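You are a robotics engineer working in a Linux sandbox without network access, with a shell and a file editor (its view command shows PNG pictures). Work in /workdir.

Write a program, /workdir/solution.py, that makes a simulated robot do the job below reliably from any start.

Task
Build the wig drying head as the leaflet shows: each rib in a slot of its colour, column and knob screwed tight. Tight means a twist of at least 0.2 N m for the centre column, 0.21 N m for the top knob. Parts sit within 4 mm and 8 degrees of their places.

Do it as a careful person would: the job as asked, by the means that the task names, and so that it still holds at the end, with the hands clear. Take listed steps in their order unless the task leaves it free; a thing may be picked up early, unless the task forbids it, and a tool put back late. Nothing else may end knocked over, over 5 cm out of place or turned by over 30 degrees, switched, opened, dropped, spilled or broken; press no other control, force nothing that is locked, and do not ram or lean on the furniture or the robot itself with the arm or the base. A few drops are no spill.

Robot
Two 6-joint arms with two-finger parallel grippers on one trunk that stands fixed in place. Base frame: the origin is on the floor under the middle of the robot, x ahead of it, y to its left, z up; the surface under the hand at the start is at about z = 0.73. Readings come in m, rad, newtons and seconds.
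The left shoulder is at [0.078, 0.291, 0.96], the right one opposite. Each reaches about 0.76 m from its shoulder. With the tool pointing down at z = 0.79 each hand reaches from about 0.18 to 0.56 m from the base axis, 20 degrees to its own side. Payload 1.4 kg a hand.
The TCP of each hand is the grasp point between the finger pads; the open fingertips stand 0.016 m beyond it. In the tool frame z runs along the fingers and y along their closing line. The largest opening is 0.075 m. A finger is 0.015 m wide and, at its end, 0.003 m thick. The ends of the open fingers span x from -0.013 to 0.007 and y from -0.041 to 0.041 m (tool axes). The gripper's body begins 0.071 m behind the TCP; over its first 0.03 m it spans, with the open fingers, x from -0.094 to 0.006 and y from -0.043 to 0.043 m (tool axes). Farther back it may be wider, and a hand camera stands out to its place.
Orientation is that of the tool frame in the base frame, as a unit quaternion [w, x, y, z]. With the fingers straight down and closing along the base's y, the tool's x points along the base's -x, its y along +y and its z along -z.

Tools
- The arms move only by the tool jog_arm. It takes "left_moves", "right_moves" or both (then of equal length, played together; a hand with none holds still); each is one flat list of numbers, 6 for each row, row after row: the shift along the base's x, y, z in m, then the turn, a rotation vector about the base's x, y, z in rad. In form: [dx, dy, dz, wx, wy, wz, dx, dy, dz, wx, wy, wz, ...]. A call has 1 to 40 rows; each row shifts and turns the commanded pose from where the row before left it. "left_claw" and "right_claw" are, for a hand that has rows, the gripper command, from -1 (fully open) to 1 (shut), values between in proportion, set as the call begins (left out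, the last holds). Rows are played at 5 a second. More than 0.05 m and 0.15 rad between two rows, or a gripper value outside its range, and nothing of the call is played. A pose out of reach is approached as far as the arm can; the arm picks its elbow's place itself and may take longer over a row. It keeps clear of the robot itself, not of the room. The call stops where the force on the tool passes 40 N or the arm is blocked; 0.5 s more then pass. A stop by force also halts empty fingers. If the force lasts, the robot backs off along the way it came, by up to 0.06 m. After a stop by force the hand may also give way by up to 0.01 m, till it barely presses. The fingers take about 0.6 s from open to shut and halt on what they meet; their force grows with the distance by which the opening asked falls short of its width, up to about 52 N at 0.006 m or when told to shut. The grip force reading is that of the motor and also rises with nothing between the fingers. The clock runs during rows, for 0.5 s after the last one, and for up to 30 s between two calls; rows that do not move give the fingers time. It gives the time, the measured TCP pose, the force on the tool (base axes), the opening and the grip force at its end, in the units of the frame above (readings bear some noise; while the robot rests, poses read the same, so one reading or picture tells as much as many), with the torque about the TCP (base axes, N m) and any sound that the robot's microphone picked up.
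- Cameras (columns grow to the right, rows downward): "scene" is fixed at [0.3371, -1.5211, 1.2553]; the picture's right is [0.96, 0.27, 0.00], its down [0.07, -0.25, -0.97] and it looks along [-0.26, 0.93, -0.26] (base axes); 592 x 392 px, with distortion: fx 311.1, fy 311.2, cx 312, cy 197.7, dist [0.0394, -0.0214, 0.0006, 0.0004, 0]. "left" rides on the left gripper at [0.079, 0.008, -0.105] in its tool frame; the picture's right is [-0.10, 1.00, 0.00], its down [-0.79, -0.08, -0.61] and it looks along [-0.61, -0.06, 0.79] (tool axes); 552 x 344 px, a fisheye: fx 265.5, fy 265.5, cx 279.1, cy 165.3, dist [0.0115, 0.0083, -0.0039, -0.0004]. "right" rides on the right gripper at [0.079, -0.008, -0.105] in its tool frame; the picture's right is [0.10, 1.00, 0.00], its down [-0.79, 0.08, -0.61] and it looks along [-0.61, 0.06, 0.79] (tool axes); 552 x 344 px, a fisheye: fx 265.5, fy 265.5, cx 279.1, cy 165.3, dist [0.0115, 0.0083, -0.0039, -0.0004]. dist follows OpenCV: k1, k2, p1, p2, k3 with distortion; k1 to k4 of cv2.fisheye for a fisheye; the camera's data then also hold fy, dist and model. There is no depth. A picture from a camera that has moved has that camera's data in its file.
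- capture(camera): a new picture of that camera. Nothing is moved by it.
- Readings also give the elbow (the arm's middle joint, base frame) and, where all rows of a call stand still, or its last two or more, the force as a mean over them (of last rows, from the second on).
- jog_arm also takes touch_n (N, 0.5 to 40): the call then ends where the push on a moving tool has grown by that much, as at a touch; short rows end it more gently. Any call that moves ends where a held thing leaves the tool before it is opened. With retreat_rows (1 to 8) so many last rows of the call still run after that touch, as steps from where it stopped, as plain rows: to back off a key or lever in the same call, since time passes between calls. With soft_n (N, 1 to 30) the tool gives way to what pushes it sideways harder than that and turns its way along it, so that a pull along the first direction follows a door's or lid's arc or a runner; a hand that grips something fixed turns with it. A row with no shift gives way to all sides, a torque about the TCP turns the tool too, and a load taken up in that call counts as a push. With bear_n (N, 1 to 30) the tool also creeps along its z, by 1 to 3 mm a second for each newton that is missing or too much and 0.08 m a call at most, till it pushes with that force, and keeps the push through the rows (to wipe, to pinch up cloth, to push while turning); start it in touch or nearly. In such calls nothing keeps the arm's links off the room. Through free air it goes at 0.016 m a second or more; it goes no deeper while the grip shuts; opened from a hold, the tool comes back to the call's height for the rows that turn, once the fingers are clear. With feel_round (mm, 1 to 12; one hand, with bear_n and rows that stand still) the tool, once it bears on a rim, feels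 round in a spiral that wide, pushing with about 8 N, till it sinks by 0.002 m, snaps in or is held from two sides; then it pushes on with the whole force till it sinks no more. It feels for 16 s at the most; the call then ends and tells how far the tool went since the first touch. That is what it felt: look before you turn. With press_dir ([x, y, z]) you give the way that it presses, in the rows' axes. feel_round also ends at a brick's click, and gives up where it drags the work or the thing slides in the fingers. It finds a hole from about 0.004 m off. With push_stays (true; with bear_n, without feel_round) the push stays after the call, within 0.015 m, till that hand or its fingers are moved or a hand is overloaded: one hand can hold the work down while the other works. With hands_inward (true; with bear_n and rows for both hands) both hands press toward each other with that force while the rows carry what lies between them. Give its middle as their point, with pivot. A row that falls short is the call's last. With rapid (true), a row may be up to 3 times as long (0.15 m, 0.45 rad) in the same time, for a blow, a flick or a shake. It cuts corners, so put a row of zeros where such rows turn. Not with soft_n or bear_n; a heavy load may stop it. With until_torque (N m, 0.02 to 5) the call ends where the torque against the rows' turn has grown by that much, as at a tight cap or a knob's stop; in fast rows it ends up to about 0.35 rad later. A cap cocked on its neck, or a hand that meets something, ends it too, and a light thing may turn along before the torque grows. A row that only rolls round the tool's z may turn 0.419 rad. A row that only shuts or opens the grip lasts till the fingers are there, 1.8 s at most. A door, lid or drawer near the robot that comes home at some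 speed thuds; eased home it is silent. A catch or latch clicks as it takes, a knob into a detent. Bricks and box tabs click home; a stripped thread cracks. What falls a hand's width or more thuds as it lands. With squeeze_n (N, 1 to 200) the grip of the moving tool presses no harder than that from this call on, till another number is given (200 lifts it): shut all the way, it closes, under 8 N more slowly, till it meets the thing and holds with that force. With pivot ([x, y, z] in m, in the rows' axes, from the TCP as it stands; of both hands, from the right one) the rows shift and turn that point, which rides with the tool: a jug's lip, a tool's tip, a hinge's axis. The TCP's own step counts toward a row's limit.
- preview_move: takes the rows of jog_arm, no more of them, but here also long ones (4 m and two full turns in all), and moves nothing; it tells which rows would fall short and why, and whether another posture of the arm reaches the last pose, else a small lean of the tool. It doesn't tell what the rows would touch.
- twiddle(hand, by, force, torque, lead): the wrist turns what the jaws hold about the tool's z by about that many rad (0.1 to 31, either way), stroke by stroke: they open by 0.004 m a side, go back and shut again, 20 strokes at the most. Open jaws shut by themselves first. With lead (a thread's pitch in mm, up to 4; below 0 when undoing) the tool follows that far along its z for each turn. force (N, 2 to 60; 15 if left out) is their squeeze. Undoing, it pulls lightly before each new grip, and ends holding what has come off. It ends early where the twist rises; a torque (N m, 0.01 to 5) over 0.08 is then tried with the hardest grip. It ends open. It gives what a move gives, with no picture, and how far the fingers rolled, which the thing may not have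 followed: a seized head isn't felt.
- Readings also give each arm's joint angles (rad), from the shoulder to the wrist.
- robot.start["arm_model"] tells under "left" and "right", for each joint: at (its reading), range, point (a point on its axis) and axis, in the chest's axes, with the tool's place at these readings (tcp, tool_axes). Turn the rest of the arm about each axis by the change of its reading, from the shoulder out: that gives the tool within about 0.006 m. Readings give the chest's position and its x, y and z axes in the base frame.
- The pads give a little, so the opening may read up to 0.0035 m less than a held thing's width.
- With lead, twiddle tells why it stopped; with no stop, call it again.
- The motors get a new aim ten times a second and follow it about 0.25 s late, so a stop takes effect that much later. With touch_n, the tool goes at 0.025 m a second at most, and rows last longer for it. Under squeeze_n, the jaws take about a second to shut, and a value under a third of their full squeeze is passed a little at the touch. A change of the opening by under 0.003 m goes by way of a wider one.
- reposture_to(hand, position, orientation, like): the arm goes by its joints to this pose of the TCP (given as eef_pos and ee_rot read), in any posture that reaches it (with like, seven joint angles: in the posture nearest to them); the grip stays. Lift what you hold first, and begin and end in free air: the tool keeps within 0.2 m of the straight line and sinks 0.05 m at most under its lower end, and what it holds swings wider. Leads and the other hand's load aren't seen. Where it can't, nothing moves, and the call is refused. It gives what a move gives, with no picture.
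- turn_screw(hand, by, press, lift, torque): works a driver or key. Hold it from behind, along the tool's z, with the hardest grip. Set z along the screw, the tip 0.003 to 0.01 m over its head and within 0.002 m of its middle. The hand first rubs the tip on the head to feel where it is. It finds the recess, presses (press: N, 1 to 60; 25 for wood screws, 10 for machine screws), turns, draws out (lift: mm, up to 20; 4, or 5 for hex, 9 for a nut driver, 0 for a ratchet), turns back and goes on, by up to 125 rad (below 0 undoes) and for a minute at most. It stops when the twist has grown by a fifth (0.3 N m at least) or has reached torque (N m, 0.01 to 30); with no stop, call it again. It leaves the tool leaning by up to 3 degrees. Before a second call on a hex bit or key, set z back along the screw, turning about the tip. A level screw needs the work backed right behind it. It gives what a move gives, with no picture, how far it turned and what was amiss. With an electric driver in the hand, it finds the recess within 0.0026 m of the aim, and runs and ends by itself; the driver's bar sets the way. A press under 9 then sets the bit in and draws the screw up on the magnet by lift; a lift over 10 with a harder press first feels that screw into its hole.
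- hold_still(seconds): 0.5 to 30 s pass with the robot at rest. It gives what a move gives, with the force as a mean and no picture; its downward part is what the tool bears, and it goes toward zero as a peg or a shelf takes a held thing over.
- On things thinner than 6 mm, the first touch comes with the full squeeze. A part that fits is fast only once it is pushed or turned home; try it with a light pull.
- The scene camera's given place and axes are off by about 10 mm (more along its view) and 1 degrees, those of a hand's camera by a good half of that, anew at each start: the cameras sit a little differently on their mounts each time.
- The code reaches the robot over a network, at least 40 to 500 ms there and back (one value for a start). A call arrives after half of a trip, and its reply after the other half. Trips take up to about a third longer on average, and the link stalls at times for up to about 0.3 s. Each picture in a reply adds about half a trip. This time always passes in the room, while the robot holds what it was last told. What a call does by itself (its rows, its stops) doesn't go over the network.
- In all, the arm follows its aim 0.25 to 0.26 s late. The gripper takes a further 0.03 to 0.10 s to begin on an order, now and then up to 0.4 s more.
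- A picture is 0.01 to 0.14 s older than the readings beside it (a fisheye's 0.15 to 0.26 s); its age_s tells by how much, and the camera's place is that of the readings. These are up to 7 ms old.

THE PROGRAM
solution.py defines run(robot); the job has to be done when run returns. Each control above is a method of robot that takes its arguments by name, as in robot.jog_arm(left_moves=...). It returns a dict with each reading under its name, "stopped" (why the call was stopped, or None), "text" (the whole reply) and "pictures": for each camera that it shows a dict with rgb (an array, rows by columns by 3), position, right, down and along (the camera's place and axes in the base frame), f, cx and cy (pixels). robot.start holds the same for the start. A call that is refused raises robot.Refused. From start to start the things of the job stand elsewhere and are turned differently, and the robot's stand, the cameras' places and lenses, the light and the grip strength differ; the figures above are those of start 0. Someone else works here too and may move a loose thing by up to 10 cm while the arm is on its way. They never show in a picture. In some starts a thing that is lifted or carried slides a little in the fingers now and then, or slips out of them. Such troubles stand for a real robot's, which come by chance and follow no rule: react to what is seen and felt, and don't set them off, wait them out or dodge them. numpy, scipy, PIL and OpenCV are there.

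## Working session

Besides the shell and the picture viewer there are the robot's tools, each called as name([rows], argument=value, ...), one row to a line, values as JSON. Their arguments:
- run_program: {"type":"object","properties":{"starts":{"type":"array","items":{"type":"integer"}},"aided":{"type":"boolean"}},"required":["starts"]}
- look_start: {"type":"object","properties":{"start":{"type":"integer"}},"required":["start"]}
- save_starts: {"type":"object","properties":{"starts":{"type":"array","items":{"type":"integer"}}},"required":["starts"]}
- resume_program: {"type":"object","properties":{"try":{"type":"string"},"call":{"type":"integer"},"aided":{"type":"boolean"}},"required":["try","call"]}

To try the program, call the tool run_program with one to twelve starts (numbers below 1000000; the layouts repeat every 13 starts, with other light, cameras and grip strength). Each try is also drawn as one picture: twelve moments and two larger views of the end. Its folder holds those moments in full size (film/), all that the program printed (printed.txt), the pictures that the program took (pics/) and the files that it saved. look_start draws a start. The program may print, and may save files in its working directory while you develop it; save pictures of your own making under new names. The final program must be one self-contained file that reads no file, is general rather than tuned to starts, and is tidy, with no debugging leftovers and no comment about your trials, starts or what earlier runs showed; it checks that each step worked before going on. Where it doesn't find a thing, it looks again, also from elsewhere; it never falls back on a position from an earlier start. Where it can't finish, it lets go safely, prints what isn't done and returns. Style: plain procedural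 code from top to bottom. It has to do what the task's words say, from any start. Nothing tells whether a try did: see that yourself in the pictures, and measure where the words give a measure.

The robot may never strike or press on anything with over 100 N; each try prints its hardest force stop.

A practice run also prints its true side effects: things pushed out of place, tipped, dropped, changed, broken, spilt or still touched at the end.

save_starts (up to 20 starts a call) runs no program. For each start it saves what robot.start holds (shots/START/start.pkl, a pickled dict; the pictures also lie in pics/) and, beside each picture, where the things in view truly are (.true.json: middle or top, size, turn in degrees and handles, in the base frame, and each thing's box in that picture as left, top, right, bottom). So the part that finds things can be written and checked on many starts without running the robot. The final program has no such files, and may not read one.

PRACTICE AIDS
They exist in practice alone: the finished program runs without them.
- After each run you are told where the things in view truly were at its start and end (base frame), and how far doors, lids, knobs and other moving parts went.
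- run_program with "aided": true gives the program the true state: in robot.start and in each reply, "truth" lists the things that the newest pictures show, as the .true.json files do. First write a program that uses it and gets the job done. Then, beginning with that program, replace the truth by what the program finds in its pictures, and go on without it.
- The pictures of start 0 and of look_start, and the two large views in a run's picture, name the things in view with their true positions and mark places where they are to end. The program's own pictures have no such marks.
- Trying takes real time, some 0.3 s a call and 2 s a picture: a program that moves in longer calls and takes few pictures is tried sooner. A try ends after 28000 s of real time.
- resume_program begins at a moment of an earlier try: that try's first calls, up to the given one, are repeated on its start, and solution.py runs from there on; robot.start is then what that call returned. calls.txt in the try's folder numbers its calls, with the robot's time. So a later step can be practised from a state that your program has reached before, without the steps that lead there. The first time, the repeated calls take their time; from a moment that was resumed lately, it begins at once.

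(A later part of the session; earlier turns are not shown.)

```bash
cd /workdir && cat src/f_handle.py | sed -n 401,720p; cat src/g_run.py
```

```text
        stuck += height > before - 3
    return False


def caught(hand):
    """Tells by a light pull whether the held part has caught its thread."""
    low = pose(S["tool"][hand])
    glide(hand, [shifted(low, UP * .01)], .2)
    return pose(S["tool"][hand])[2, 3] - low[2, 3] < .0045


def lift_out(hand, thing, seat):
    relax(hand)
    rise = MOUNTS[thing["name"]].free + 6 - standing(thing, seat)[0][2]
    glide(hand, [shifted(pose(S["tool"][hand]), UP * np.clip(rise, 1, 110) * MM)], .3)


def thread_in(hand, thing, seat):
    """Brings the held part into its seat; after a miss it comes from another side, and then aims a little off."""
    ways = ways_in(hand, thing, seat)
    for attempt in range(6):
        way = ways[attempt % len(ways)].copy()
        readings = sweep(hand, thing, seat, way)
        if attempt == 3 or crowded(hand, readings, .022):
            watch(OTHER[hand], thing, readings)
        way[:, [1, 2, 5]] += S["dice"].normal(0, [1, 1, 1.5]) * (attempt > 1)
        home_in(hand, over_seat(thing, seat, *way[0, :6]), near=.003)
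        sight(hand, thing)
        try:
            follow(hand, thing, seat, way, .12)
            arrived = push_home(hand, thing, seat)
            if caught(hand) if MOUNTS[thing["name"]].rest else arrived:
                return
        except Trouble as trouble:
            print(trouble)
            check_hold(hand)
        lift_out(hand, thing, seat)
    if thing["name"] == "hub":
        the("foot")["read"] = False  # the post may be turned otherwise than it looked
    raise Trouble(f"the {thing['name']} does not go in")


def check_seat(eye, thing, seat):
    """Makes sure by sight that a part which has been let go sits in its seat."""
    points = put(pose(thing), thing["shape"][0]["edges"][::4, :3]) + UP * MM
    views = [look(eye)]
    while len(views) < 3 and not (seen(thing, views[-1]) and sits(thing, seat)):
        doubt(thing, 1.5, 2, add=True)
        views.append(look_at(eye, points, .22, .32, TABLE + .12, [view["eye"][:3, 3] for view in views]))
    if not seen(thing, *views):
        write_off(thing)
    if not seen(thing, *views) or not sits(thing, seat):
        raise Trouble(f"the {thing['name']} does not sit in its place")
    attach(thing, thing["parent"], shifted(seat, UP * MOUNTS[thing["name"]].rest * MM), .4, 1, play=(.3, 1))
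    thing["seated"] = True


def mount(hand, thing, seat):
    name = thing["name"]
    how = MOUNTS[name]
    seats = [seat @ level(yaw=spin) for spin in SPINS] if name in ROUND and name != "hub" else [seat]
    cost = place_cost(hand, thing, seats, inv(thing["place"])[None], width_of(name))[0]
    if cost.min() == np.inf:
        raise Trouble(f"the {name} cannot be mounted as it is held")
    seat = seats[np.argmin(cost + sum(np.roll(cost, -k).clip(max=1.5) / k for k in (1, 2)))]  # with room to turn in
    readings = sweep(hand, thing, seat, ways_in(hand, thing, seat)[0])
    make_room(hand, readings)
    travel(hand, readings[1])
    check_hold(hand)
    watch(OTHER[hand], thing, readings)
    sight(hand, thing)
    thread_in(hand, thing, seat)
    if name == "hub":  # it has play on the post, and will be drawn clockwise as the column and knob are tightened
        seat = seat @ level(yaw=3)
        with suppress(Trouble):
            glide(hand, [over_seat(thing, seat, 0)], .15, push=-UP)
    relax(hand)
    attach(thing, the(how.base), shifted(seat, UP * how.rest * MM), 1, 1.5, play=(2, 3))
    let_go(hand)
    check_seat(OTHER[hand], thing, seat)


def free_seats(name):
    if name not in BULGE:
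        return [level(z=MOUNTS[name].seat * MM, yaw=yaw) for yaw in ((0, 180) if name == "hub" else (0,))]
    seats = [level(yaw=45 * k) @ level(SLOT_RADIUS) for k, colour in enumerate(SLOT_COLOURS) if colour == name]
    return [T for T in seats if not any(t["seated"] and norm((t["place"] - T)[:2, 3]) < .015 for t in named(name))]


def install(thing):
    """Takes a part from where it is, be that in a hand, to its seat."""
    plan, seat = choose(thing, free_seats(thing["name"]))
    step = plan[0]
    try:
        if not keeper_of(thing):
            pick(step[0], thing, step[1])
        step = plan[-1]
        if len(plan) > 1:
            hand_over(plan[0][0], thing, step[1])
        if seat is None:
            raise Trouble(f"the {thing['name']} has to change hands once more")
        mount(step[0], thing, seat)
    except Trouble:
        thing["failed"].append(step)
        raise


# ---------------------------------------------------------------- looking the head over

def look_over():
    """Looks at the head from four sides. Gives the ribs that lean in their slots and the parts that don't show."""
    parts, views = [t for t in S["things"] if t["seated"]], []
    ribs = [t for t in parts if t["name"] in BULGE]
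    points = np.vstack([put(pose(t), t["shape"][0]["edges"][::20, :3]) for t in parts])
    for rib in ribs:
        doubt(rib, 0, [3, 0, 0], add=True)
    for hand in HANDS * 2:
        with suppress(Trouble):
            views.append(look_at(hand, points, .28, .38, avoid=[view["eye"][:3, 3] for view in views]))
    if not views or not seen(the("foot"), *views):
        raise Trouble("the head could not be looked over")
    edges = [edge for view in views for edge in view["edges"] if edge["weight"].sum() > 25]
    return ([rib for rib in ribs if abs(rib["place"][2, 1]) > np.radians(2.2)],
            [t for t in parts if max((edge["support"] for edge in edges if edge["node"] is t), default=1) < .3])


def set_upright(rib):
    """Takes hold of a rib that leans in its slot, sets it upright and lets go again."""
    hub, seat = the("hub"), level(yaw=45 * round(yaw_of(rib["place"]) / 45)) @ level(SLOT_RADIUS)
    G, width, _ = grips(rib["name"])
    costs = {hand: pick_cost(hand, rib, G, width) + shunned(rib, hand, G) for hand in HANDS}
    hand = min(HANDS, key=lambda h: costs[h].min())
    if costs[hand].min() == np.inf:
        raise Trouble(f"no room to set the {rib['name']} upright")
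    grip = G[np.argmin(costs[hand])]
    rib["failed"].append((hand, grip))  # should it lean again, it is gripped otherwise
    take_hold(hand, rib, grip)
    try:
        home_in(hand, over_seat(rib, seat, .5), .15)
        look(hand)
        glide(hand, [over_seat(rib, seat, 0)], .15, push=-UP)
        relax(hand)
    finally:
        attach(rib, hub, seat, .4, 1, play=(.3, 1))
        let_go(hand)


def check_head():
    """Passes once a look shows every part in its place; ribs that lean are set upright for the next look."""
    leaning, unseen = look_over()
    for rib in leaning:
        set_upright(rib)
    if leaning or unseen:
        raise Trouble("seen out of place: " + ", ".join(t["name"] for t in leaning + unseen))


# ---------------------------------------------------------------- screwing

THREAD_PITCH = 1.25  # mm
STROKE_STEP = 8  # degrees
IDLE = .08  # N m that the wrist reads while it turns a loose part
TIGHT = .31  # N m beyond the idle reading: half as much again as is asked for
MOST = .42  # N m beyond the idle reading: still too little to turn the foot along


def turning_poses(thing, spins, pitch):
    T = pose(thing)
    floor = {"column": 70, "knob": 4}[thing["name"]]
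    return np.array([level(*T[:3, 3]) @ round_grip(floor, spin, pitch) @ PINCH for spin in spins])


def longest_stroke(thing, opening):
    """The hand, headings and pitch that turn a part clockwise the farthest in one go."""
    spins, strokes = np.arange(360, -360, -STROKE_STEP), []
    for hand in HANDS:
        for pitch in (0, 7, 14, 21, 30):
            T = turning_poses(thing, spins, pitch)
            Q = joints_for(hand, T)[0]
            good = np.flatnonzero(standing_cost(hand, np.stack([T, shifted(T, UP * .005)], 1), opening, []) < np.inf)
            breaks = (np.diff(good) > 1) | (np.abs(np.diff(Q[good], axis=0)).max(1, initial=0) > .3)
            run = max(np.split(good, np.flatnonzero(breaks) + 1), key=len)[:28]
            strokes.append((len(run) - pitch / 3, hand, spins[run], pitch))
    _, hand, spins, pitch = max(strokes, key=lambda stroke: stroke[0])
    if len(spins) < 8:
        raise Trouble(f"no room to turn the {thing['name']}")
    return hand, spins, pitch


def twist_up(hand, Q):
    """Turns the gripped part along the readings Q, in steps too short to overdo it. Gives the twist reached."""
    arm, turn, twists = S["arm"][hand], 0, [0, 0]
    offset = arm["aim"] - Q[0]
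    with suppress(Trouble):
        while np.mean(twists[-2:]) < TIGHT and turn < len(Q) - 1 and len(twists) < 40:
            turn += max(MOST - twists[-1], .03) / SPRING[5] / np.radians(STROKE_STEP)
            aim = offset + [np.interp(turn, range(len(Q)), q) for q in Q.T]
            rows, arm["aim"] = rows_between(hand, [arm["aim"], aim], 1), aim
            play(hand, rows)
            twists.append(S["reply"][hand + "_torque"][2] - IDLE)
    return np.mean(twists[-2:])


def run_down(hand, Q, width):
    """Spins a part along the readings Q with a light grip, which slips before it could harm. Tells if it ran freely."""
    try:
        drive(hand, Q, len(Q) / 16 + .3, 0, wait=6, squeeze_n=.54 / width, until_torque=.12)
    except Trouble:
        return False
    return S["reply"][hand + "_torque"][2] - IDLE < .12


def screw_home(thing):
    """Turns a part down its stud, stroke by stroke, and then twists it tight."""
    name = thing["name"]
    width = width_of(name)
    opening = width + .022
    hand, spins, pitch = longest_stroke(thing, opening)
    arm, seat = S["arm"][hand], free_seats(name)[0]
    whole = reachable(hand, turning_poses(thing, spins, pitch))
    middle = np.clip(np.argmin(np.abs(whole[:, 5])), 3, len(spins) - 4)
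    make_room(hand, whole)
    above, room = joints_for(hand, [drawn_back(turning_poses(thing, spins, pitch + more), .035) for more in (0, 12)])
    entry = np.argmax(room.clip(max=.04))
    travel(hand, above[entry], opening)
    if not seen(the("foot"), look(hand)):
        lose(the("foot"))
        raise Trouble("the foot is not where it was")
    home_in(hand, turning_poses(thing, spins, pitch)[entry % len(spins)], near=.003)
    look(hand)
    try:
        free, twist = True, 0
        for _ in range(int(2 * MOUNTS[name].rest / THREAD_PITCH * 360 / np.ptp(spins)) + 8):
            Q = reachable(hand, turning_poses(thing, spins, pitch))
            now, first = np.argmin(norm(Q - arm["q"], axis=1)), 0 if free else middle - 3
            drive(hand, Q[np.linspace(now, first, abs(now - first) + 1).round().astype(int)], 2)
            learn(hand, .5)
            if free:
                free = run_down(hand, Q, width)
                down = min(THREAD_PITCH * np.ptp(spins) / 360 * free, standing(thing, seat)[0][2])
                thing["place"] = shifted(thing["place"], -UP * down * MM)
            else:
                drive(hand, Q[first:first + 1])
                set_fingers(hand, 0)
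                twist = twist_up(hand, Q[first:middle + 4])
                free = twist < .1
            gripped = abs(arm["opening"] - width) < .004
            set_fingers(hand, opening, squeeze_n=200)
            if not gripped:
                raise Trouble(f"the fingers have missed the {name}")
            if twist >= TIGHT:
                print(f"the {name} is tight: {twist:.2f} N m")
                return
        raise Trouble(f"the {name} does not get tight")
    finally:
        back_off(hand)
        doubt(the("foot"), [1.5, 1.5, 0], [0, 0, 3], add=True)
        doubt(thing, [0, 0, 2], 0, add=True)
        look(hand)


# ---------------------------------------------------------------- bringing the foot within reach of both hands

WORKPLACE = np.array([.315, .035])
FOOT_WEIGHT = 13  # newtons


def workplace(foot):
    """The spot near WORKPLACE that the foot and its dish are best carried to, past all else on the table."""
    others = [t for t in S["things"] if not rides_on(t, foot)]
    rim = skin(S["shapes"]["dish"][0]["corners"], .015) + UP * .012

    def cost(spot):
        centres = np.linspace(pose(foot)[:3, 3], np.r_[spot, TABLE], 12)[2:, None] + rim
        room = gaps_to_things(centres, np.zeros(len(rim)), others).min()
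        return norm(spot - WORKPLACE) + 5 * max(0, .012 - room) + max(0, off_table(spot[None], .07)[0] - .15)

    return min((WORKPLACE + [x, y] for x in np.arange(0, .11, .02) for y in np.arange(-.06, .07, .02)), key=cost)


def bring_foot():
    """Carries the foot, just clear of the table, to where both hands reach over the finished head."""
    foot = the("foot")
    here, spot = pose(foot), workplace(foot)
    if norm(here[:2, 3] - spot) < .015:
        return
    bearing = np.degrees(np.arctan2(*(spot - S["arm"]["left"]["base"][:2])[::-1]))
    goal = level(*spot, TABLE, yaw_of(here) + (bearing - yaw_of(here)) % 45 - 22.5)
    headings, pitches = (v.ravel() for v in np.meshgrid(range(0, 360, 90), range(0, 51, 5)))
    G = np.array([pointing([0, 0, .075], heading, pitch) @ PINCH for heading, pitch in zip(headings, pitches)])
    costs = {}
    for hand in HANDS:
        costs[hand] = standing_cost(hand, np.stack([here @ G, drawn_back(here @ G)], 1), .03, []) + pitches / 60
        costs[hand] += standing_cost(hand, np.stack([goal @ G, drawn_back(goal @ G)], 1), .03, [foot])
    hand = min(HANDS, key=lambda h: costs[h].min())
    if costs[hand].min() == np.inf:
        raise Trouble("no way to carry the foot")
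    best = np.argmin(costs[hand])
    make_room(hand, reachable(hand, [here @ G[best], goal @ G[best]]))
    width = .009 if headings[best] % 180 else .014
    foot["read"] = False  # until the fingers bear out how the post is turned
    close_in(hand, foot, G[best], width)
    try:
        if S["arm"][hand]["opening"] > width + .001:
            raise Trouble("the post is not turned as it looked")
        askew = gap(pose(foot), pose(S["tool"][hand]) @ inv(G[best]))[5]
        foot.update(place=foot["place"] @ level(yaw=np.degrees(askew)), read=True)
        relax(hand)
        there = goal @ inv(foot["place"])
        glide(hand, [shifted(pose(S["tool"][hand]), UP * .012)], .2, push=UP * FOOT_WEIGHT)
        glide(hand, [shifted(there, UP * .012)], .3, push=UP * FOOT_WEIGHT)
        glide(hand, [there], .2)
        relax(hand)
    finally:
        stand_on_table(foot)
        let_go(hand, .016)
    if not seen(foot, look(hand)):
        lose(foot)
    if norm(pose(the("foot"))[:2, 3] - spot) > .025:
        raise Trouble("the foot has not arrived")


# ---------------------------------------------------------------- the job

STEPS = ["dish", "foot", "sleeve", "hub", "column", "screw column", *["rib"] * 8, "rib check",
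         "crown", "knob", "screw knob", "last check"]


def next_rib():
    """The rib that has left its holder already, or else the one that stands farthest from the shoulders."""
    ribs = [t for t in S["things"] if t["name"] in BULGE and not t["seated"]]
    if not ribs:
        raise Trouble("a rib is not to be found")
    return max(ribs, key=lambda t: (bool(keeper_of(t)), t["parent"].get("name") != "holder",
                                    min(norm((pose(t)[:3, 3] - arm["base"])[:2]) for arm in S["arm"].values())))


def do(step):
    find_all()
    if not the("foot")["read"] and not any(hub["seated"] for hub in named("hub")):
        inspect_post()
    if step == "foot":
        bring_foot()
    elif step.startswith("screw"):
        screw_home(the(step.split()[1]))
    elif step.endswith("check"):
        check_head()
    else:
        install(next_rib() if step == "rib" else the(step))


def put_down(hand):
    """Lowers what a hand holds onto a free spot of the table: a round part where it stood if it can, a rib flat."""
    thing, load, opening = S["held"][hand], load_of(hand), S["arm"][hand]["opening"]
    stands = thing["name"] in ROUND
    spots = S["dice"].uniform([.25, -.3, -180, -30, -90], [.55, .35, 180, 75, 90], (2000, 5))
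    spots[:200 * stands, :2] = thing["home"]
    T = np.array([level(x, y, 0, yaw) @ (inv(thing["place"]) if stands else pointing(0, 0, pitch) @ level(yaw=roll))
                  for x, y, yaw, pitch, roll in spots])
    lowest = put(T, np.vstack([load, gripper_skin(round(opening / MM), False)]))[..., 2].min(1)
    T[:, 2, 3] += pose(S["table"])[2, 3] + .002 - lowest
    points = put(T, load)
    middles = points.mean(1)
    cost = standing_cost(hand, np.stack([T, shifted(T, UP * .05)], 1), opening, [thing], least=.01)
    cost += .05 / gaps_to_things(points, np.zeros(len(load)), without(S["things"], thing)).clip(1e-6)
    if stands:
        cost += 50 * (off_table(middles, .04) + norm(middles[:, :2] - thing["home"], axis=1))
    else:
        cost += 50 * (off_table(middles, .13) + middles[:, 2])
    goal = T[np.argmin(cost)]
    readings = reachable(hand, [shifted(goal, UP * .05), goal])
    make_room(hand, readings)
    travel(hand, readings[0])
    glide(hand, [goal], .25, push=-UP)
    relax(hand)
    if stands:
        stand_on_table(thing)
    else:
        attach(thing, S["table"], inv(pose(S["table"])) @ pose(thing), 3, 3)
    let_go(hand, .03)


def ease():
    """Where there is no room for a step: sets a round part down to be gripped anew, and brings the foot nearer."""
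    for hand, thing in S["held"].items():
        if thing is not None and thing["name"] in ROUND:
            put_down(hand)
    if not any(sleeve["seated"] for sleeve in named("sleeve")):
        bring_foot()


def take_stock():
    """After a trouble: notes what has left the fingers, and clears the view if something is to be looked for."""
    for hand, thing in S["held"].items():
        if thing is not None and keeper_of(thing) != hand:
            let_go(hand, .016)
        elif thing is not None and holds(hand):
            doubt(thing, 3, 5, add=True)
        elif thing is not None:
            S["held"][hand] = None
            write_off(thing)
    for hand, thing in S["held"].items():
        if thing is not None and S["missing"]:
            rest(hand)


def persist(step):
    """Tries a step again and again, whatever stands in its way. Tells whether it has been done."""
    for _ in range(10):
        try:
            do(step)
            return True
        except Exception as trouble:
            print(trouble)
            cramped = isinstance(trouble, Cramped)
        with suppress(Trouble):
            take_stock()
            if cramped:
                ease()
    return False


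def run(robot):
    wake(robot)
    survey()
    steps = list(STEPS)
    while steps and (persist(steps[0]) or steps[0] == "rib check"):  # the last check comes back to the ribs
        steps.pop(0)
    for hand in HANDS:
        for _ in range(3):
            if S["held"][hand] is not None:
                with suppress(Trouble):
                    put_down(hand)
    for hand in HANDS:
        with suppress(Trouble):
            rest(hand)
    print("not done: " + ", ".join(steps) if steps else "the head is built")
```

```bash
cd /workdir && cat src/e_search.py; cat m12.py; cat m11.py; cat dev.py
```

```text
# ---------------------------------------------------------------- looking around

@contextmanager
def imagining(readings):
    """Lets the models of the arms stand at other readings for a while."""
    real, P = {hand: S["arm"][hand]["q"] for hand in readings}, S["P"].copy()
    for hand, q in readings.items():
        S["arm"][hand]["q"] = q
    try:
        yield
    finally:
        for hand, q in real.items():
            S["arm"][hand]["q"] = q
        S["P"] = P


def look_at(hand, points, nearest=.27, farthest=.38, lowest=.93, avoid=()):
    """Looks from a place that shows as many of the points as can be, away from the places in avoid."""
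    def worth(q):
        with imagining({hand: q}):
            view = blind_view(hand)
            share = shows(view, points, obstacles_to_sight()).mean()
        fresh = min([norm(view["eye"][:3, 3] - eye) for eye in avoid] + [.15]) / .15
        return share + fresh - .1 * np.abs(q - S["arm"][hand]["q"]).max()

    Q = viewpoints(hand, points.mean(0), nearest, farthest, lowest=lowest)
    travel_to_any(hand, sorted(Q, key=worth, reverse=True), OPEN if S["held"][hand] is None else None)
    return look(hand)


def find_all(tries=12):
    """Looks, from ever new places, until every loose thing has been seen from two of them."""
    tried = []
    for attempt in range(tries):
        unsure = [t for t in S["things"] if t["parent"] is S["table"]
                  and (len(t["proof"]) < 2 or (t["name"] == "holder" and not t["read"]))]
        if unsure and (attempt % 3 < 2 or not S["missing"]):
            thing = unsure[attempt // 3 % len(unsure)]
            points = put(pose(thing), thing["shape"][0]["edges"][::6, :3] * 1.1) + UP * .002
        elif S["missing"]:
            thing = S["missing"][attempt % len(S["missing"])]
            centre, radius = thing["area"] = ANYWHERE if attempt > 4 else thing["area"]
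            centre = np.clip(centre + S["dice"].uniform(-1, 1, 2) * max(radius - .15, 0), [.2, -.4], [.75, .5])
            points = np.c_[centre + S["dice"].uniform(-.11, .11, (80, 2)), np.full(80, TABLE + .02)]
        else:
            return
        hand = "left" if points[:, 1].mean() + S["dice"].uniform(-.1, .1) > 0 else "right"
        if S["held"][hand] is not None:
            hand = OTHER[hand]
        try:
            view = look_at(hand, points, .27, .42, avoid=tried + thing["proof"][:1])
            tried.append(view["eye"][:3, 3])
        except Trouble as trouble:
            print(trouble)


def survey():
    """Scans the table from above with both hands, then makes sure of what has been seen."""
    S["missing"] = [new_thing(name, S["table"], np.eye(4)) for name in LOOSE]
    for hand in HANDS:
        side = 1 if hand == "left" else -1
        if pose(S["tool"][hand])[1, 3] * side < .1:
            with suppress(Trouble):
                rest(hand)
    for hand, *place in (("left", (.26, .19, 1.02), -15, 0), ("left", (.27, .44, 1.02), -55, -5),
                         ("right", (.37, -.15, 1.02), 20, 10), ("right", (.46, -.3, 1), 5, 15)):
        with suppress(Trouble):
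            travel(hand, reachable(hand, pointing(*place))[0], OPEN)
        look(hand)
    find_all(20)


def the(name):
    if not named(name):
        raise Trouble(f"the {name} is not to be found")
    return named(name)[0]


def stand_on_table(thing):
    T = pose(thing)
    attach(thing, S["table"], level(T[0, 3], T[1, 3], 0, yaw_of(T)), [4, 4, 0], [0, 0, 2])


def write_off(thing):
    """Notes that a part has fallen somewhere near where it was last."""
    stand_on_table(thing)
    lose(thing)
    thing.update(area=(pose(thing)[:2, 3], .25), failed=[])


def inspect_post():
    """Finds how the foot's flat post is turned, from as many sides as it takes. Opposite sides tell the same."""
    foot, yaws, scores, avoid = the("foot"), np.arange(0, 180, 3), 0, []
    plate, _, top = foot["shape"] = S["shapes"]["foot"]
    points = put(pose(foot), [(x, y, z) for x in (-.012, .012) for y in (-.012, .012) for z in (.04, .07, .1)])
    for hand, lead in zip(HANDS * 4, [np.inf, 1.4] + [.7] * 6):
        view = look_at(hand if S["held"][hand] is None else OTHER[hand], points, .19, .25, TABLE + .1, avoid)
        if not seen(foot, view):
            lose(foot)
            raise Trouble("the foot is not where it was")
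        side = (view["eye"] - pose(foot))[:3, 3] * [1, 1, 0]
        avoid += [pose(foot)[:3, 3] + way * side + UP * z for way in (-1, 1) for z in (.1, .16, .22)]
        solids = obstacles_to_sight(without(S["things"], foot))
        scores += np.array([post_score(view, foot, yaw, solids) for yaw in yaws])
        best = yaws[np.argmax(scores)]
        if scores.max() > scores[np.abs((yaws - best + 90) % 180 - 90) > 15].max() + lead:
            break
    foot.update(place=foot["place"] @ level(yaw=best), shape=[plate, *S["shapes"]["post"], top], read=True)
    doubt(foot, [1, 1, 0], [0, 0, 2.5])
exec(open('/workdir/dev.py').read())
ims=[]
for n in (732,744,753):
    hand,pic,TR=load_look('43_162',n); v=view_of(hand,pic); a=draw(pic['rgb'],v,None,1,'%d before'%n)
    L=np.dstack([likeness(v,'white'),likeness(v,'white'),likeness(v,'table')])[::-1,::-1]
    e=believe(v); ims+=[np.ascontiguousarray(pic['rgb'][::-1,::-1,::-1]),draw(pic['rgb'],v,e,1,'after'),(L*255).clip(0,255).astype(np.uint8)]
tile(ims,3)
exec(open('/workdir/dev.py').read())
import re
_fs=follow_slip
def follow_slip(view,thing,result):
    a=pose(thing); r=_fs(view,thing,result); x=r['x'][thing['at']]; b=pose(thing)@frame(x[:3],rot(x[3:]))
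    tl=[u['tilt'] for u in TR if NAMES.get(u['name'])==thing['name'] and norm(u['centre']-a[:3,3])<.11]
    print(RUN,N,thing['name'],'own' if keeper_of(thing)==view['hand'] else 'other','w %.0f %.2f -> %.2f'%(sum(e['weight'].sum() for e in result['edges'] if e['node'] is thing),backing(result['edges'],thing),backing(r['edges'],thing)),*([] if r is result else ['TAKEN',gap(a,b)*[1e3,1e3,1e3,57,57,57],'tilt %.0f -> %.0f'%(np.degrees(np.arccos(a[2,2])),np.degrees(np.arccos(b[2,2]))),tl]),flush=True)
    return r
for d in sorted(glob.glob('runs/04[03]_*'))[int(sys.argv[1])::2]:
    RUN=d[6:8]+'_'+d.split('start')[1]; held=None
    for l in open(d+'/log.txt'):
        m=re.search(r'> (mount|hand_over) \w+ (\w+)',l)
        if m: held=m.group(2)
        if '> check_seat' in l or '> put_down' in l: held=None
        if held and ' look ' in l:
            s=[int(v) for v in re.findall(held[:4]+r' (\d+)',l)]
            if s and min(s)<50:
                N=int(l.split()[0]); hand,pic,TR=load_look(RUN,N)
                for c in S['camera'].values(): c.setdefault('found',True)
                look(hand)
"""offline helpers: exec the sources into this namespace"""
import glob, pickle, json, time, sys, os
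os.environ.setdefault('OMP_NUM_THREADS','1'); os.environ.setdefault('OPENBLAS_NUM_THREADS','1')
for _f in sorted(glob.glob('/workdir/src/[a-y]_*.py')):
    exec(compile(open(_f).read(), _f, 'exec'))
np.set_printoptions(precision=2, suppress=True, linewidth=170)
NAMES={'iron foot':'foot','drip dish':'dish','neck sleeve':'sleeve','slotted hub':'hub','centre column':'column','crown ring':'crown','top knob':'knob','narrow rib':'yellow','medium rib':'purple','wide rib':'pink','rib holder':'holder'}
def truth_pose(t):
    n=NAMES[t['name']]; T=level(*t['centre'][:2],t['foot_top_z'][0],t['yaw']+(90 if n=='holder' else 0))
    if n in BULGE: T=T@level((-BULGE[n]/2-1.45)*MM)
    return n,T
def truth_of(start):
    best=[]
    for f in glob.glob(f'/workdir/shots/{start}/pics/*.true.json'):
        for t in json.load(open(f))['things']:
            if not any(b['name']==t['name'] and b['centre']==t['centre'] for b in best): best.append(t)
    return [truth_pose(t) for t in best]
class Stub:
    class Refused(Exception): pass
    def __init__(s,start): s.start=start
def draw(rgb,view,edges=None,scale=2,text='',flip=True):
    im=cv2.resize(np.ascontiguousarray(rgb[:,:,::-1]),None,fx=scale,fy=scale,interpolation=cv2.INTER_CUBIC)
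    im=(255*(im/255.)**.75).astype(np.uint8)
    if edges is None:
        solids=obstacles_to_sight()
        edges=[outline(view,t,t['shape'],solids) for t in S['things']]+[outline(view,S['tool'][view['hand']],gripper_shape(S['arm'][view['hand']]['opening'])[0],solids[:1])]
    labels=[]
    for e in edges:
        if not len(e['P']): continue
        uv=project(view,put(pose(e['node']),e['P']))
        ok=(np.abs(e['miss'])<1)&(e['good']>.3) if 'miss' in e else np.ones(len(uv),bool)
        for p,o in zip((uv+.5)*scale-.5,ok):
            cv2.circle(im,(int(p[0]*16),int(p[1]*16)),12,(0,255,0) if o else (0,0,255),-1,cv2.LINE_AA,4)
        s=e['node'].get('support')
        if s is not None: labels.append((uv.mean(0)*scale,'%s %.2f'%(e['node'].get('name','')[:4],s)))
    if flip: im=np.ascontiguousarray(im[::-1,::-1])
    for p,l in labels:
        if flip: p=np.array(im.shape[1::-1])-p
        cv2.putText(im,l,(int(p[0])-20,int(p[1])),0,.4,(255,255,0),1,cv2.LINE_AA)
    cv2.putText(im,text,(5,16),0,.55,(0,255,255),1,cv2.LINE_AA)
    return im
def tile(ims,cols,path='/workdir/v/a.png'):
    h=max(i.shape[0] for i in ims); w=max(i.shape[1] for i in ims)
    c=np.zeros(((len(ims)+cols-1)//cols*h,cols*w,3),np.uint8)
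    for k,i in enumerate(ims): c[(k//cols)*h:(k//cols)*h+i.shape[0],(k%cols)*w:(k%cols)*w+i.shape[1]]=i
    cv2.imwrite(path,c)
def take(reply):
    for h in HANDS:
        if h+'_joint angles' in reply:
            q=np.array(reply[h+'_joint angles'])[JOINTS]
            if np.abs(q-S['arm'][h]['q']).max()>.003: doubt(S['tool'][h],1.5,.25,add=True)
            S['arm'][h].update(q=q,opening=reply[h+'_opening'])
def add_truth(items,shift=3,turn=2):
    for n,T in items:
        t=new_node(S['table'],inv(pose(S['table']))@T,[shift,shift,0],[0,0,turn],name=n,shape=S['shapes'][n]); S['things'].append(t)
exec(open('/workdir/exp/state.py').read())
class Replay:
    def __init__(s,pic): s.pic=pic
    def capture(s,camera): return {'pictures':{camera:s.pic}}
def rundir(r): return glob.glob('/workdir/runs/%03d_*'%int(str(r).split('_')[0])+(str(r).split('_')[1] if '_' in str(r) else ''))[0]
def looks_of(r): return sorted(int(f[-7:-4]) if f[-8]=='_' else int(f[-8:-4]) for f in glob.glob(rundir(r)+'/pic_*.pkl'))
def load_look(r,n):
    pic,tr=pickle.load(open(rundir(r)+'/pic_%03d.pkl'%n,'rb')); d=load_state(rundir(r)+'/look_%03d.pkl'%n,Replay(pic)); return d['hand'],pic,tr
```

```bash
cd /workdir && cat src/d_motion.py | sed -n 1,354p
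```

```text
# ---------------------------------------------------------------- keeping clear

class Trouble(Exception):
    """A step did not work out."""


class Cramped(Trouble):
    """The arms have no room for a step as things stand."""


def skin(corners, spacing):
    """Points all over the surface of a convex hull."""
    points = []
    for a, b, c in corners[ConvexHull(corners).simplices]:
        n = int(max(norm(a - b), norm(b - c), norm(a - c)) / spacing) + 1
        points += [(i * a + j * b + (n - i - j) * c) / n for i in range(n + 1) for j in range(n + 1 - i)]
    points = np.vstack([corners, points])
    return points[np.unique(np.round(points / spacing), axis=0, return_index=True)[1]]


@lru_cache(None)
def gripper_skin(opening_mm, fine):
    spacings = np.array([20] + [4, 10, 16] * 2) * MM * (1 if fine else 2)
    return np.vstack([skin(piece["corners"], spacing)
                      for piece, spacing in zip(gripper_shape(opening_mm * MM)[1], spacings)])


def load_of(hand, skip=()):
    """The outline points of what a hand holds, in its tool axes."""
    tool = S["tool"][hand]
    held = [t for t in S["things"] if rides_on(t, tool) and not any(t is s for s in skip)]
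    return np.vstack([np.zeros((0, 3))] + [put(inv(pose(tool)) @ pose(t), piece["edges"][::3, :3])
                                           for t in held for piece in t["shape"]])


def body(hand, Q, opening, load, fine=False):
    """Spheres (centres for each row of Q, radii) that cover an arm: upper arm, forearm, hand and load."""
    T, joints, _ = chain(hand, np.atleast_2d(Q) + S["arm"][hand]["bias"])
    T = T @ S["tool"][hand]["place"]
    links = [joints[:, 0] - UP * .03, joints[:, 0] + UP * .02]
    links += [joints[:, k] + (joints[:, k + 1] - joints[:, k]) * share
              for k, n in ((1, 7), (2, 7), (3, 2), (4, 1)) for share in np.arange(n) / n]
    camera = [(0, 0, -.16), (.04, 0, -.14), (.081, .008 if hand == "left" else -.008, -.11)]
    points = np.vstack([camera, gripper_skin(round(opening / MM), fine), load])
    radii = np.r_[.045, .05, .056, [.04] * 6, [.048] * 7, [.038] * 3, .03, .03, .024, np.zeros(len(points) - 3)]
    return np.concatenate([np.stack(links, 1), put(T, points)], 1), radii


def gaps_to_things(centres, radii, things):
    gaps = np.full(centres.shape[:2], .06)
    flat = centres.reshape(-1, 3)
    low = np.flatnonzero(flat[:, 2] < TABLE + .31)
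    for thing in things:
        T = pose(thing)
        k = low[np.abs(flat[low, 0] - T[0, 3]) < .18]
        k = k[np.abs(flat[k, 1] - T[1, 3]) < .18]
        P = put(inv(T), flat[k])
        for piece in (p for p in thing["shape"] if "grid" in p):
            margin = .035 + radii[k % len(radii), None]
            near = ((P > piece["corners"].min(0) - margin) & (P < piece["corners"].max(0) + margin)).all(1)
            gaps.flat[k[near]] = np.minimum(gaps.flat[k[near]], distance(piece, P[near]) - radii[k[near] % len(radii)])
    return gaps.min(1)


def gaps_to_robot(hand, centres, radii, rival, rival_load):
    """Gaps to the trunk, the arm's own upper part and the other arm at the readings in rival."""
    ahead, own = centres[:, 19:], radii[19:]
    plate = norm(np.maximum(np.abs(ahead - [0, 0, .83]) - [.165, .43, .027], 0), axis=-1) - own
    gaps = [plate.min(1), (np.hypot(centres[..., 0], centres[..., 1]) - radii - .05).min(1)]
    gaps += [(norm(ahead[:, :60] - centres[:, k:k + 1], axis=-1) - own[:60] - radii[k]).min(1) for k in (0, 1, 2, 3, 5)]
    if rival is not None:
        other = OTHER[hand]
        points, sizes = body(other, rival, S["arm"][other]["opening"], rival_load)
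        radii = radii.copy()
        radii[16:19] = sizes[16:19] = .052  # the robot keeps well away from its wrists
        tree = cKDTree(points[:, 22:].reshape(-1, 3))
        gaps.append((tree.query(centres, distance_upper_bound=.14)[0] - radii - .02).min(1))
        gaps += [(norm(centres - centre, axis=-1) - size - radii - .02).min(1)
                 for centre, size in zip(points[:, 9:22].reshape(-1, 3), np.tile(sizes[9:22], len(points)))]
    return np.min(gaps, 0)


def outward(poses):
    """How far out over the table hands at these poses reach; up to 1, they stay out of its unseen back part."""
    P = put(poses, [(0, 0, 0), (-.094, 0, -.072), (-.04, 0, -.2), (.1, 0, -.11)])
    return np.hypot(P[..., 0] + .1 - .5 * (P[..., 2] - .82).clip(0, .2), P[..., 1] * .7).max(1) / .66


def clearance(hand, Q, opening=None, load=None, skip=(), rival=None, fine=False):
    """For each row of Q, the gaps to the table, to the things that are not skipped and to the robot."""
    opening = S["arm"][hand]["opening"] if opening is None else opening
    centres, radii = body(hand, Q, opening, load_of(hand) if load is None else load, fine)
    things = [t for t in S["things"] if not any(rides_on(t, s) for s in [*skip, *S["tool"].values()])]
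    return np.c_[(centres[:, 2:, 2] - radii[2:]).min(1) - pose(S["table"])[2, 3],
                 gaps_to_things(centres, radii, things),
                 gaps_to_robot(hand, centres, radii, rival, load_of(OTHER[hand], skip))]


# ---------------------------------------------------------------- moving

def note(reply):
    """Takes in a reply's readings. The tool's pose reads finer than the joints do, so both are used."""
    S["reply"] = reply
    for hand, arm in S["arm"].items():
        q = np.array(reply[hand + "_joint angles"])[JOINTS]
        T, points, axes = chain(hand, q[None])
        weight = np.array([8, 8, 8, .7, .7, .7])
        J = jacobian(T, points, axes)[0] * weight[:, None]
        q += np.linalg.solve(J.T @ J + np.eye(6), J.T @ (gap(T[0], told_pose(reply, hand)) * weight))
        change = np.abs(q - arm["q"]).max()
        if change > .002:
            doubt(S["tool"][hand], min(.4 + 4 * change, 1.5), min(.06 + .6 * change, .25), add=True)
            if S["held"][hand] is not None:
                doubt(S["held"][hand], .15, .15, add=True)
        arm.update(q=q, opening=round(reply[hand + "_opening"], 4))


def rows_between(hand, aims, speed):
    """Rows for jog_arm that follow straight lines in joint space."""
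    fine = np.vstack([np.linspace(a, b, 25) for a, b in zip(aims, aims[1:])])
    T = chain(hand, fine)[0]
    steps = gap(T[:-1], T[1:])
    length = np.maximum(norm(steps[:, :3], axis=1) / .048, norm(steps[:, 3:], axis=1) / .145)
    time = np.r_[0, np.cumsum(length / speed + 1e-9)]
    ticks = np.linspace(0, time[-1], int(time[-1]) + 2)
    T = chain(hand, np.array([np.interp(ticks, time, q) for q in fine.T]).T)[0]
    return gap(T[:-1], T[1:])


def play(hand, rows, opening=None, **options):
    """Sends rows to the robot; the arm's aim has been set to where they end."""
    arm = S["arm"][hand]
    if opening is not None:
        options[hand + "_claw"] = float(np.clip(1 - 2 * opening / OPEN, -1, 1))
    rows = np.diff(np.cumsum(rows, 0).round(4), axis=0, prepend=0)  # the robot keeps four decimals
    for first in range(0, len(rows), 40):
        try:
            note(S["robot"].jog_arm(**{hand + "_moves": rows[first:first + 40].ravel().tolist()}, **options))
            why = S["reply"]["stopped"] or (hand + " hand out of reach" in S["reply"]["text"] and "out of reach")
        except S["robot"].Refused as refusal:
            why = str(refusal)
        if why:
            lead = arm["lead"] * (not S["reply"]["stopped"])  # the command now lies where the hand has got to
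            arm.update(aim=arm["q"] + lead, goal=arm["q"], lead=lead)
            raise Trouble(f"the {hand} hand was stopped: {why}")


def drive(hand, Q, speed=1, opening=None, push=(0, 0, 0), halts=False, wait=0, **options):
    """Leads the joints through the readings Q, aiming ahead by their slack and by what a push (N) bends them.

    With halts, the hand stands still for a moment at each; it stands still for wait rows at first."""
    arm = S["arm"][hand]
    rows, aims, last, lead = [np.zeros((wait, 6))], [arm["aim"]], arm["q"], arm["lead"]
    for k, (q, force) in enumerate(zip(Q, np.broadcast_to(push, (len(Q), 3)))):
        lead, before = np.where(np.abs(q - last) > .001, np.sign(q - last) * SLACK, lead), lead
        ahead = lead + force @ jacobian(*chain(hand, q[None]))[0, :3] / SPRING
        aims += [aims[-1] + lead - before + (q - last) * .1, q + ahead]
        last = q
        if halts or k == len(Q) - 1:
            rows += [rows_between(hand, aims, speed), np.zeros((int(halts), 6))]
            aims = aims[-1:]
    arm.update(aim=aims[-1], goal=last, lead=lead)
    play(hand, np.vstack(rows), opening, **options, **{"rapid": True} if speed > 1 else {})


def reachable(hand, poses):
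    Q, room = joints_for(hand, poses)
    if room.min() < 0:
        raise Trouble(f"out of the {hand} arm's reach")
    return Q


def glide(hand, poses, speed=.4, **options):
    """Leads the tool along straight lines through true poses."""
    way, last = [], pose(S["tool"][hand])
    for T in poses:
        step = gap(last, T)
        n = int(max(norm(step[:3]) / .025, norm(step[3:]) / .15)) + 1
        way += [frame(last[:3, 3] + step[:3] * s, rot(step[3:] * s) @ last[:3, :3]) for s in np.arange(1, n + 1) / n]
        last = T
    drive(hand, reachable(hand, way), speed, **options)


def back_off(hand, length=.035):
    """Draws the tool back along its fingers, as far as the arm reaches."""
    Q, room = joints_for(hand, [pose(S["tool"][hand]) @ level(z=-length * share) for share in (.25, .5, .75, 1)])
    if room[0] > .01:
        with suppress(Trouble):
            drive(hand, Q[np.minimum.accumulate(room) > .01], .4)


def learn(hand, share=.3):
    """After a move through free air, puts a share of its error down to a drift of the robot's command."""
    arm = S["arm"][hand]
    arm["aim"] = arm["aim"] + share * np.clip(arm["q"] - arm["goal"], -.03, .03)


def home_in(hand, goal, speed=.4, near=.0018):
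    """Leads the tool to a true pose in free air, and makes up for it if it misses by more than near."""
    glide(hand, [goal], speed)
    for _ in range(2):
        if norm(gap(pose(S["tool"][hand]), goal)[:3]) > near:
            learn(hand, .6)
            drive(hand, reachable(hand, goal))
    learn(hand)


def set_fingers(hand, opening, **options):
    with suppress(Trouble):  # a hand under strain may be reported short of its pose; the fingers move all the same
        play(hand, np.zeros((1, 6)), opening, **options)


def find_way(hand, goal, opening, wary):
    """Readings on a clear way to the goal, found by growing a tree from either end; wary widens the robot."""
    arm, dice = S["arm"][hand], S["dice"]
    load, rival = load_of(hand), S["arm"][OTHER[hand]]["q"]
    lever = np.array([.45, .45, .35, .2, .15, .1])  # about how far a joint moves the hand
    ends = np.array([arm["q"], goal])

    def gaps(Q):
        return clearance(hand, Q, max(opening, arm["opening"]), load, rival=rival) + [0, 0, .012 - wary]

    def advance(a, b):
        """The readings on the line from a to b, as far as it is clear."""
        line = np.linspace(a, b, int(norm((b - a) * lever) / .015) + 2)
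        for first in range(0, len(line), 8):
            Q = line[first:first + 8]
            apart = np.maximum(norm((Q[:, None] - ends) * lever, axis=-1)[..., None] - near, 0)
            clear = (gaps(Q) >= np.minimum(margin, (at_ends - .003 + .25 * apart).min(1))).all(1)
            clear &= outward(tool_poses(hand, Q)) < bound
            if not clear.all():
                return line[:max(first + np.argmin(clear) - 1, 1)]
        return line

    def grow(tree, target):
        way = min(tree, key=lambda w: norm((w[-1] - target) * lever))
        tree.append(way + [advance(way[-1], target)[-1]])
        return tree[-1]

    def straighten(way):
        for k in range(len(way) - 1, 0, -1):
            if k == 1 or np.array_equal(advance(way[0], way[k])[-1], way[k]):
                return [way[k]] + straighten(way[k:])
        return []

    at_ends, bound = gaps(ends), max(outward(tool_poses(hand, ends)).max() + .03, 1)
    raised, room = joints_for(hand, [shifted(T, UP * up) for up in (.06, .12, .18) for T in tool_poses(hand, ends)])
    trees = [[[q]] for q in ends]
    for turn in range(-1, 400):
        margin, near = np.interp(turn, [50, 130], [.022, .014]), np.interp(turn, [50, 130], [.04, .1])
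        side = turn % 2
        target = ends[side] + (ends[1 - side] - ends[side]) * dice.uniform(0, .6) + dice.normal(0, .07, 6) / lever
        if turn < 6:
            target = raised[turn] if turn >= 0 and room[turn] > .04 else ends[side]
        way = grow(trees[side], np.clip(target, np.minimum(arm["low"] + .04, ends.min(0)),
                                        np.maximum(arm["high"] - .04, ends.max(0))))
        back = grow(trees[1 - side], way[-1])
        if np.array_equal(back[-1], way[-1]):
            way = way + back[-2::-1]
            return straighten(way[::-1] if side else way)
    raise Trouble(f"no clear way for the {hand} hand")


def permitted(hand, way):
    """Asks the robot whether it would follow a way without meeting itself."""
    aims = [S["arm"][hand]["aim"], *way]
    rows = rows_between(hand, aims, max(1, len(rows_between(hand, aims, 1)) / 38))
    return "fall short" not in S["robot"].preview_move(**{hand + "_moves": rows.ravel().tolist()})["text"]


def untangle():
    """Takes a hand that is close to the other or to the robot a small step away, in a direction that is permitted."""
    steps = unit(S["dice"].normal(size=(60, 3))) * .03
    moves = []
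    for hand in HANDS:
        arm, rival = S["arm"][hand], S["arm"][OTHER[hand]]["q"]
        now = clearance(hand, arm["q"], rival=rival)[0]
        Q, room = joints_for(hand, [shifted(pose(S["tool"][hand]), step) for step in steps])
        for q, gaps in zip(Q[room > .02], clearance(hand, Q, rival=rival)[room > .02]):
            if now[2] < .045 and (gaps > np.minimum(now, [.01, .01, 1])).all():
                moves.append((gaps[2] - now[2] - .02 * (S["held"][hand] is not None), hand, q))
    for _, hand, q in sorted(moves, key=lambda move: -move[0])[:30:2]:
        if permitted(hand, [q]):
            with suppress(Trouble):
                return drive(hand, [q], .4)


def travel(hand, goal, opening=None, shoo=True):
    """Moves to the readings by a clear way; with shoo, the other hand is sent to its rest if it bars the way."""
    arm = S["arm"][hand]
    for attempt in range(3):
        try:
            ways = (find_way(hand, goal, opening or arm["opening"], wary) for wary in (0, .012, .025))
            way = next((way for way in ways if permitted(hand, way)), None)
            if way is None:
                raise Trouble(f"the {hand} arm would meet the robot")
            drive(hand, way, opening=opening, halts=True)
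            return learn(hand)
        except Trouble:
            if attempt == 1 + shoo:
                raise
        untangle()
        if shoo and attempt == 0:
            rest(OTHER[hand])


def rest(hand):
    side = 1 if hand == "left" else -1
    travel(hand, reachable(hand, pointing([.3, .32 * side, 1.04], 0, 10))[0], shoo=False)


def travel_to_any(hand, goals, opening=None, shoo=True):
    """Moves to the first of the goals to which there is a way."""
    for goal in goals[:4]:
        try:
            return travel(hand, goal, opening, shoo)
        except Trouble as trouble:
            print(trouble)
    raise Trouble(f"no place for the {hand} hand to go to")


def crowded(hand, Q, berth):
    """Tells whether the other arm comes near any of these readings of the hand."""
    alone = clearance(hand, Q)[:, 2].min()
    return clearance(hand, Q, rival=S["arm"][OTHER[hand]]["q"])[:, 2].min() < min(berth, alone)


def make_room(hand, Q):
    if crowded(hand, Q, .035):
        rest(OTHER[hand])


def viewpoints(hand, focus, nearest, farthest, rival=(), lowest=TABLE):
    """Clear readings from which the hand's camera looks at the focus past the fingers."""
    arm, dice = S["arm"][hand], S["dice"]
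    bearing = np.degrees(np.arctan2(*(focus - arm["base"])[1::-1]))
    others = np.vstack([S["arm"][OTHER[hand]]["q"], *rival])
    found = np.zeros((0, 6))
    for attempt in range(12):
        poses = np.array([pointing([0, 0, 0], bearing + heading, pitch) @ level(yaw=roll)
                          for heading, pitch, roll in dice.uniform([-120, -20, -25], [120, 80, 25], (400, 3))])
        sight = unit(dice.uniform([-.42, -.15, 1], [-.1, .15, 1], (400, 3)))
        sight *= dice.uniform(nearest, farthest + .012 * attempt, (400, 1))
        poses[:, :3, 3] = focus - np.einsum("nij,nj->ni", poses[:, :3, :3], sight + S["camera"][hand]["place"][:3, 3])
        poses = poses[(poses[:, 2, 3] > lowest) & (outward(poses) < 1)]
        Q, room = joints_for(hand, poses)
        Q = Q[room > .08]
        if len(Q):
            found = np.vstack([found, Q[(clearance(hand, Q, OPEN, rival=others) > [.03, .025, .028]).all(1)]])
        if len(found) > 40 - 3 * attempt:
            break
    return found[np.argsort(np.abs(found - arm["q"]).max(1))][:40]
```

```bash
cd /workdir && sed -n '/^def look(/,/^def zzz/p' src/c_find.py; sed -n '/^def lose(/,/^$/p' src/c_find.py; sed -n '/^def doubt(/,/^$/p' src/a_base.py;  sed -n '/^def attach(/,/^$/p' src/a_base.py; sed -n '/^def pose(/,/^$/p' src/a_base.py; cat exp/cfg.py
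```

```text
def look(hand):
    """Takes a picture, corrects the filter by it and keeps count of the things on the table."""
    view = view_of(hand, S["robot"].capture(camera=hand)["pictures"][hand])
    if not S["camera"][hand]["found"] and S["arm"][hand]["opening"] > .07:
        find_fingers(view)
    loose = [t for t in S["things"] if t["parent"] is S["table"]]
    for thing in loose:
        doubt(thing, [.15, .15, 0], [0, 0, .1], add=True)
    view["edges"] = believe(view)
    eye = view["eye"][:3, 3]
    for thing in loose:
        worth = backing(view["edges"], thing)
        if worth is None or norm(pose(thing)[:3, 3] - eye) > .55 or in_sight(view, thing) < .6:
            continue
        new = len(thing["proof"]) < 2
        worth -= new * sum(leak(view, edge) for edge in view["edges"] if edge["node"] is thing)
        if worth < (.45 if new else .25):
            lose(thing)
        elif worth > .5 and new and norm(eye - thing["proof"][0]) > .06:
            thing["proof"].append(eye)
            thing["known"] = True
    discover(view)
    for hub in named("hub"):
        if (hub["support"] or 0) > .5 and not hub["seated"]:
            turn_by_marks(view, hub, 8)
    clear = shows(view, CHART, obstacles_to_sight()) & (unit(eye - CHART)[:, 2] > .4)
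    S["table_votes"] = S["table_votes"] + clear * (sample(likeness(view, "table"), project(view, CHART)) - .3)
    return view


def off_table(spots, radius):
    """For each spot, the share of its surroundings that the pictures have shown not to be table."""
    near = norm(spots[:, None, :2] - CHART[:, :2], axis=-1) < radius
    return (near & (S["table_votes"] < 0)).sum(1) / (near.sum(1) + 1e-9)


def post_score(view, foot, yaw, solids):
    """How well the view's edges bear out the foot's flat post, turned by yaw from its model."""
    probe = dict(parent=foot, place=level(yaw=yaw), at=foot["at"])
    edge = outline(view, probe, S["shapes"]["post"], solids)
    if not len(edge["P"]):
        return 0
    match(view, edge, 2.5)
    miss = ((project(view, put(pose(probe), edge["P"])) - edge["hit"]) * edge["normal"]).sum(1)
    miss = miss - np.arange(-1, 1.1, .25)[:, None] * (edge["normal"] @ edge["normal"][0])
    return (np.exp(-(miss / .5) ** 2) @ (edge["weight"] * edge["good"])).max() / edge["weight"].sum() ** .5
def lose(thing):
    """Takes a thing off the table's model, to be looked for: near its place, if that was known for sure."""
    if not any(t is thing for t in S["things"]):
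        return
    sure = thing["known"]
    S["things"] = [t for t in S["things"] if t is not thing and (sure or not rides_on(t, thing))]
    S["missing"].append(thing)
    thing.update(area=(pose(thing)[:2, 3], .14) if sure else ANYWHERE, proof=[], support=None,
                 read=sure and thing["read"] and thing["name"] == "holder")

def doubt(node, shift, turn, add=False):
    """Sets, or adds to, how unsure a node's place is (mm and degrees, in its own axes)."""
    at = node["at"]
    if not add:
        S["P"][at, :] = S["P"][:, at] = 0
    S["P"][at, at] += np.diag(np.r_[np.ones(3) * shift * MM, np.radians(np.ones(3) * turn)] ** 2)

def attach(node, parent, place, shift, turn, play=None):
    """Gives a node a new parent; play is how far it may be found to have moved there later."""
    node.update(parent=parent, place=place, play=play or ([5, 5, 0], [0, 0, 3]))
    doubt(node, shift, turn)

def pose(node):
    if "bias" in node:
        return arm_state(node)[0]
    x = S["x"][node["at"]]
    T = node["place"] @ frame(x[:3], rot(x[3:])) if x.any() else node["place"]
    return pose(node["parent"]) @ T if node["parent"] else T

SPLIT=0
SKIP_RIBS=1
REAL=3600
CRAMP=dict(dish=1,sleeve=.3,hub=.5,column=.5,crown=.5,knob=.5)
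TAB=.3
```

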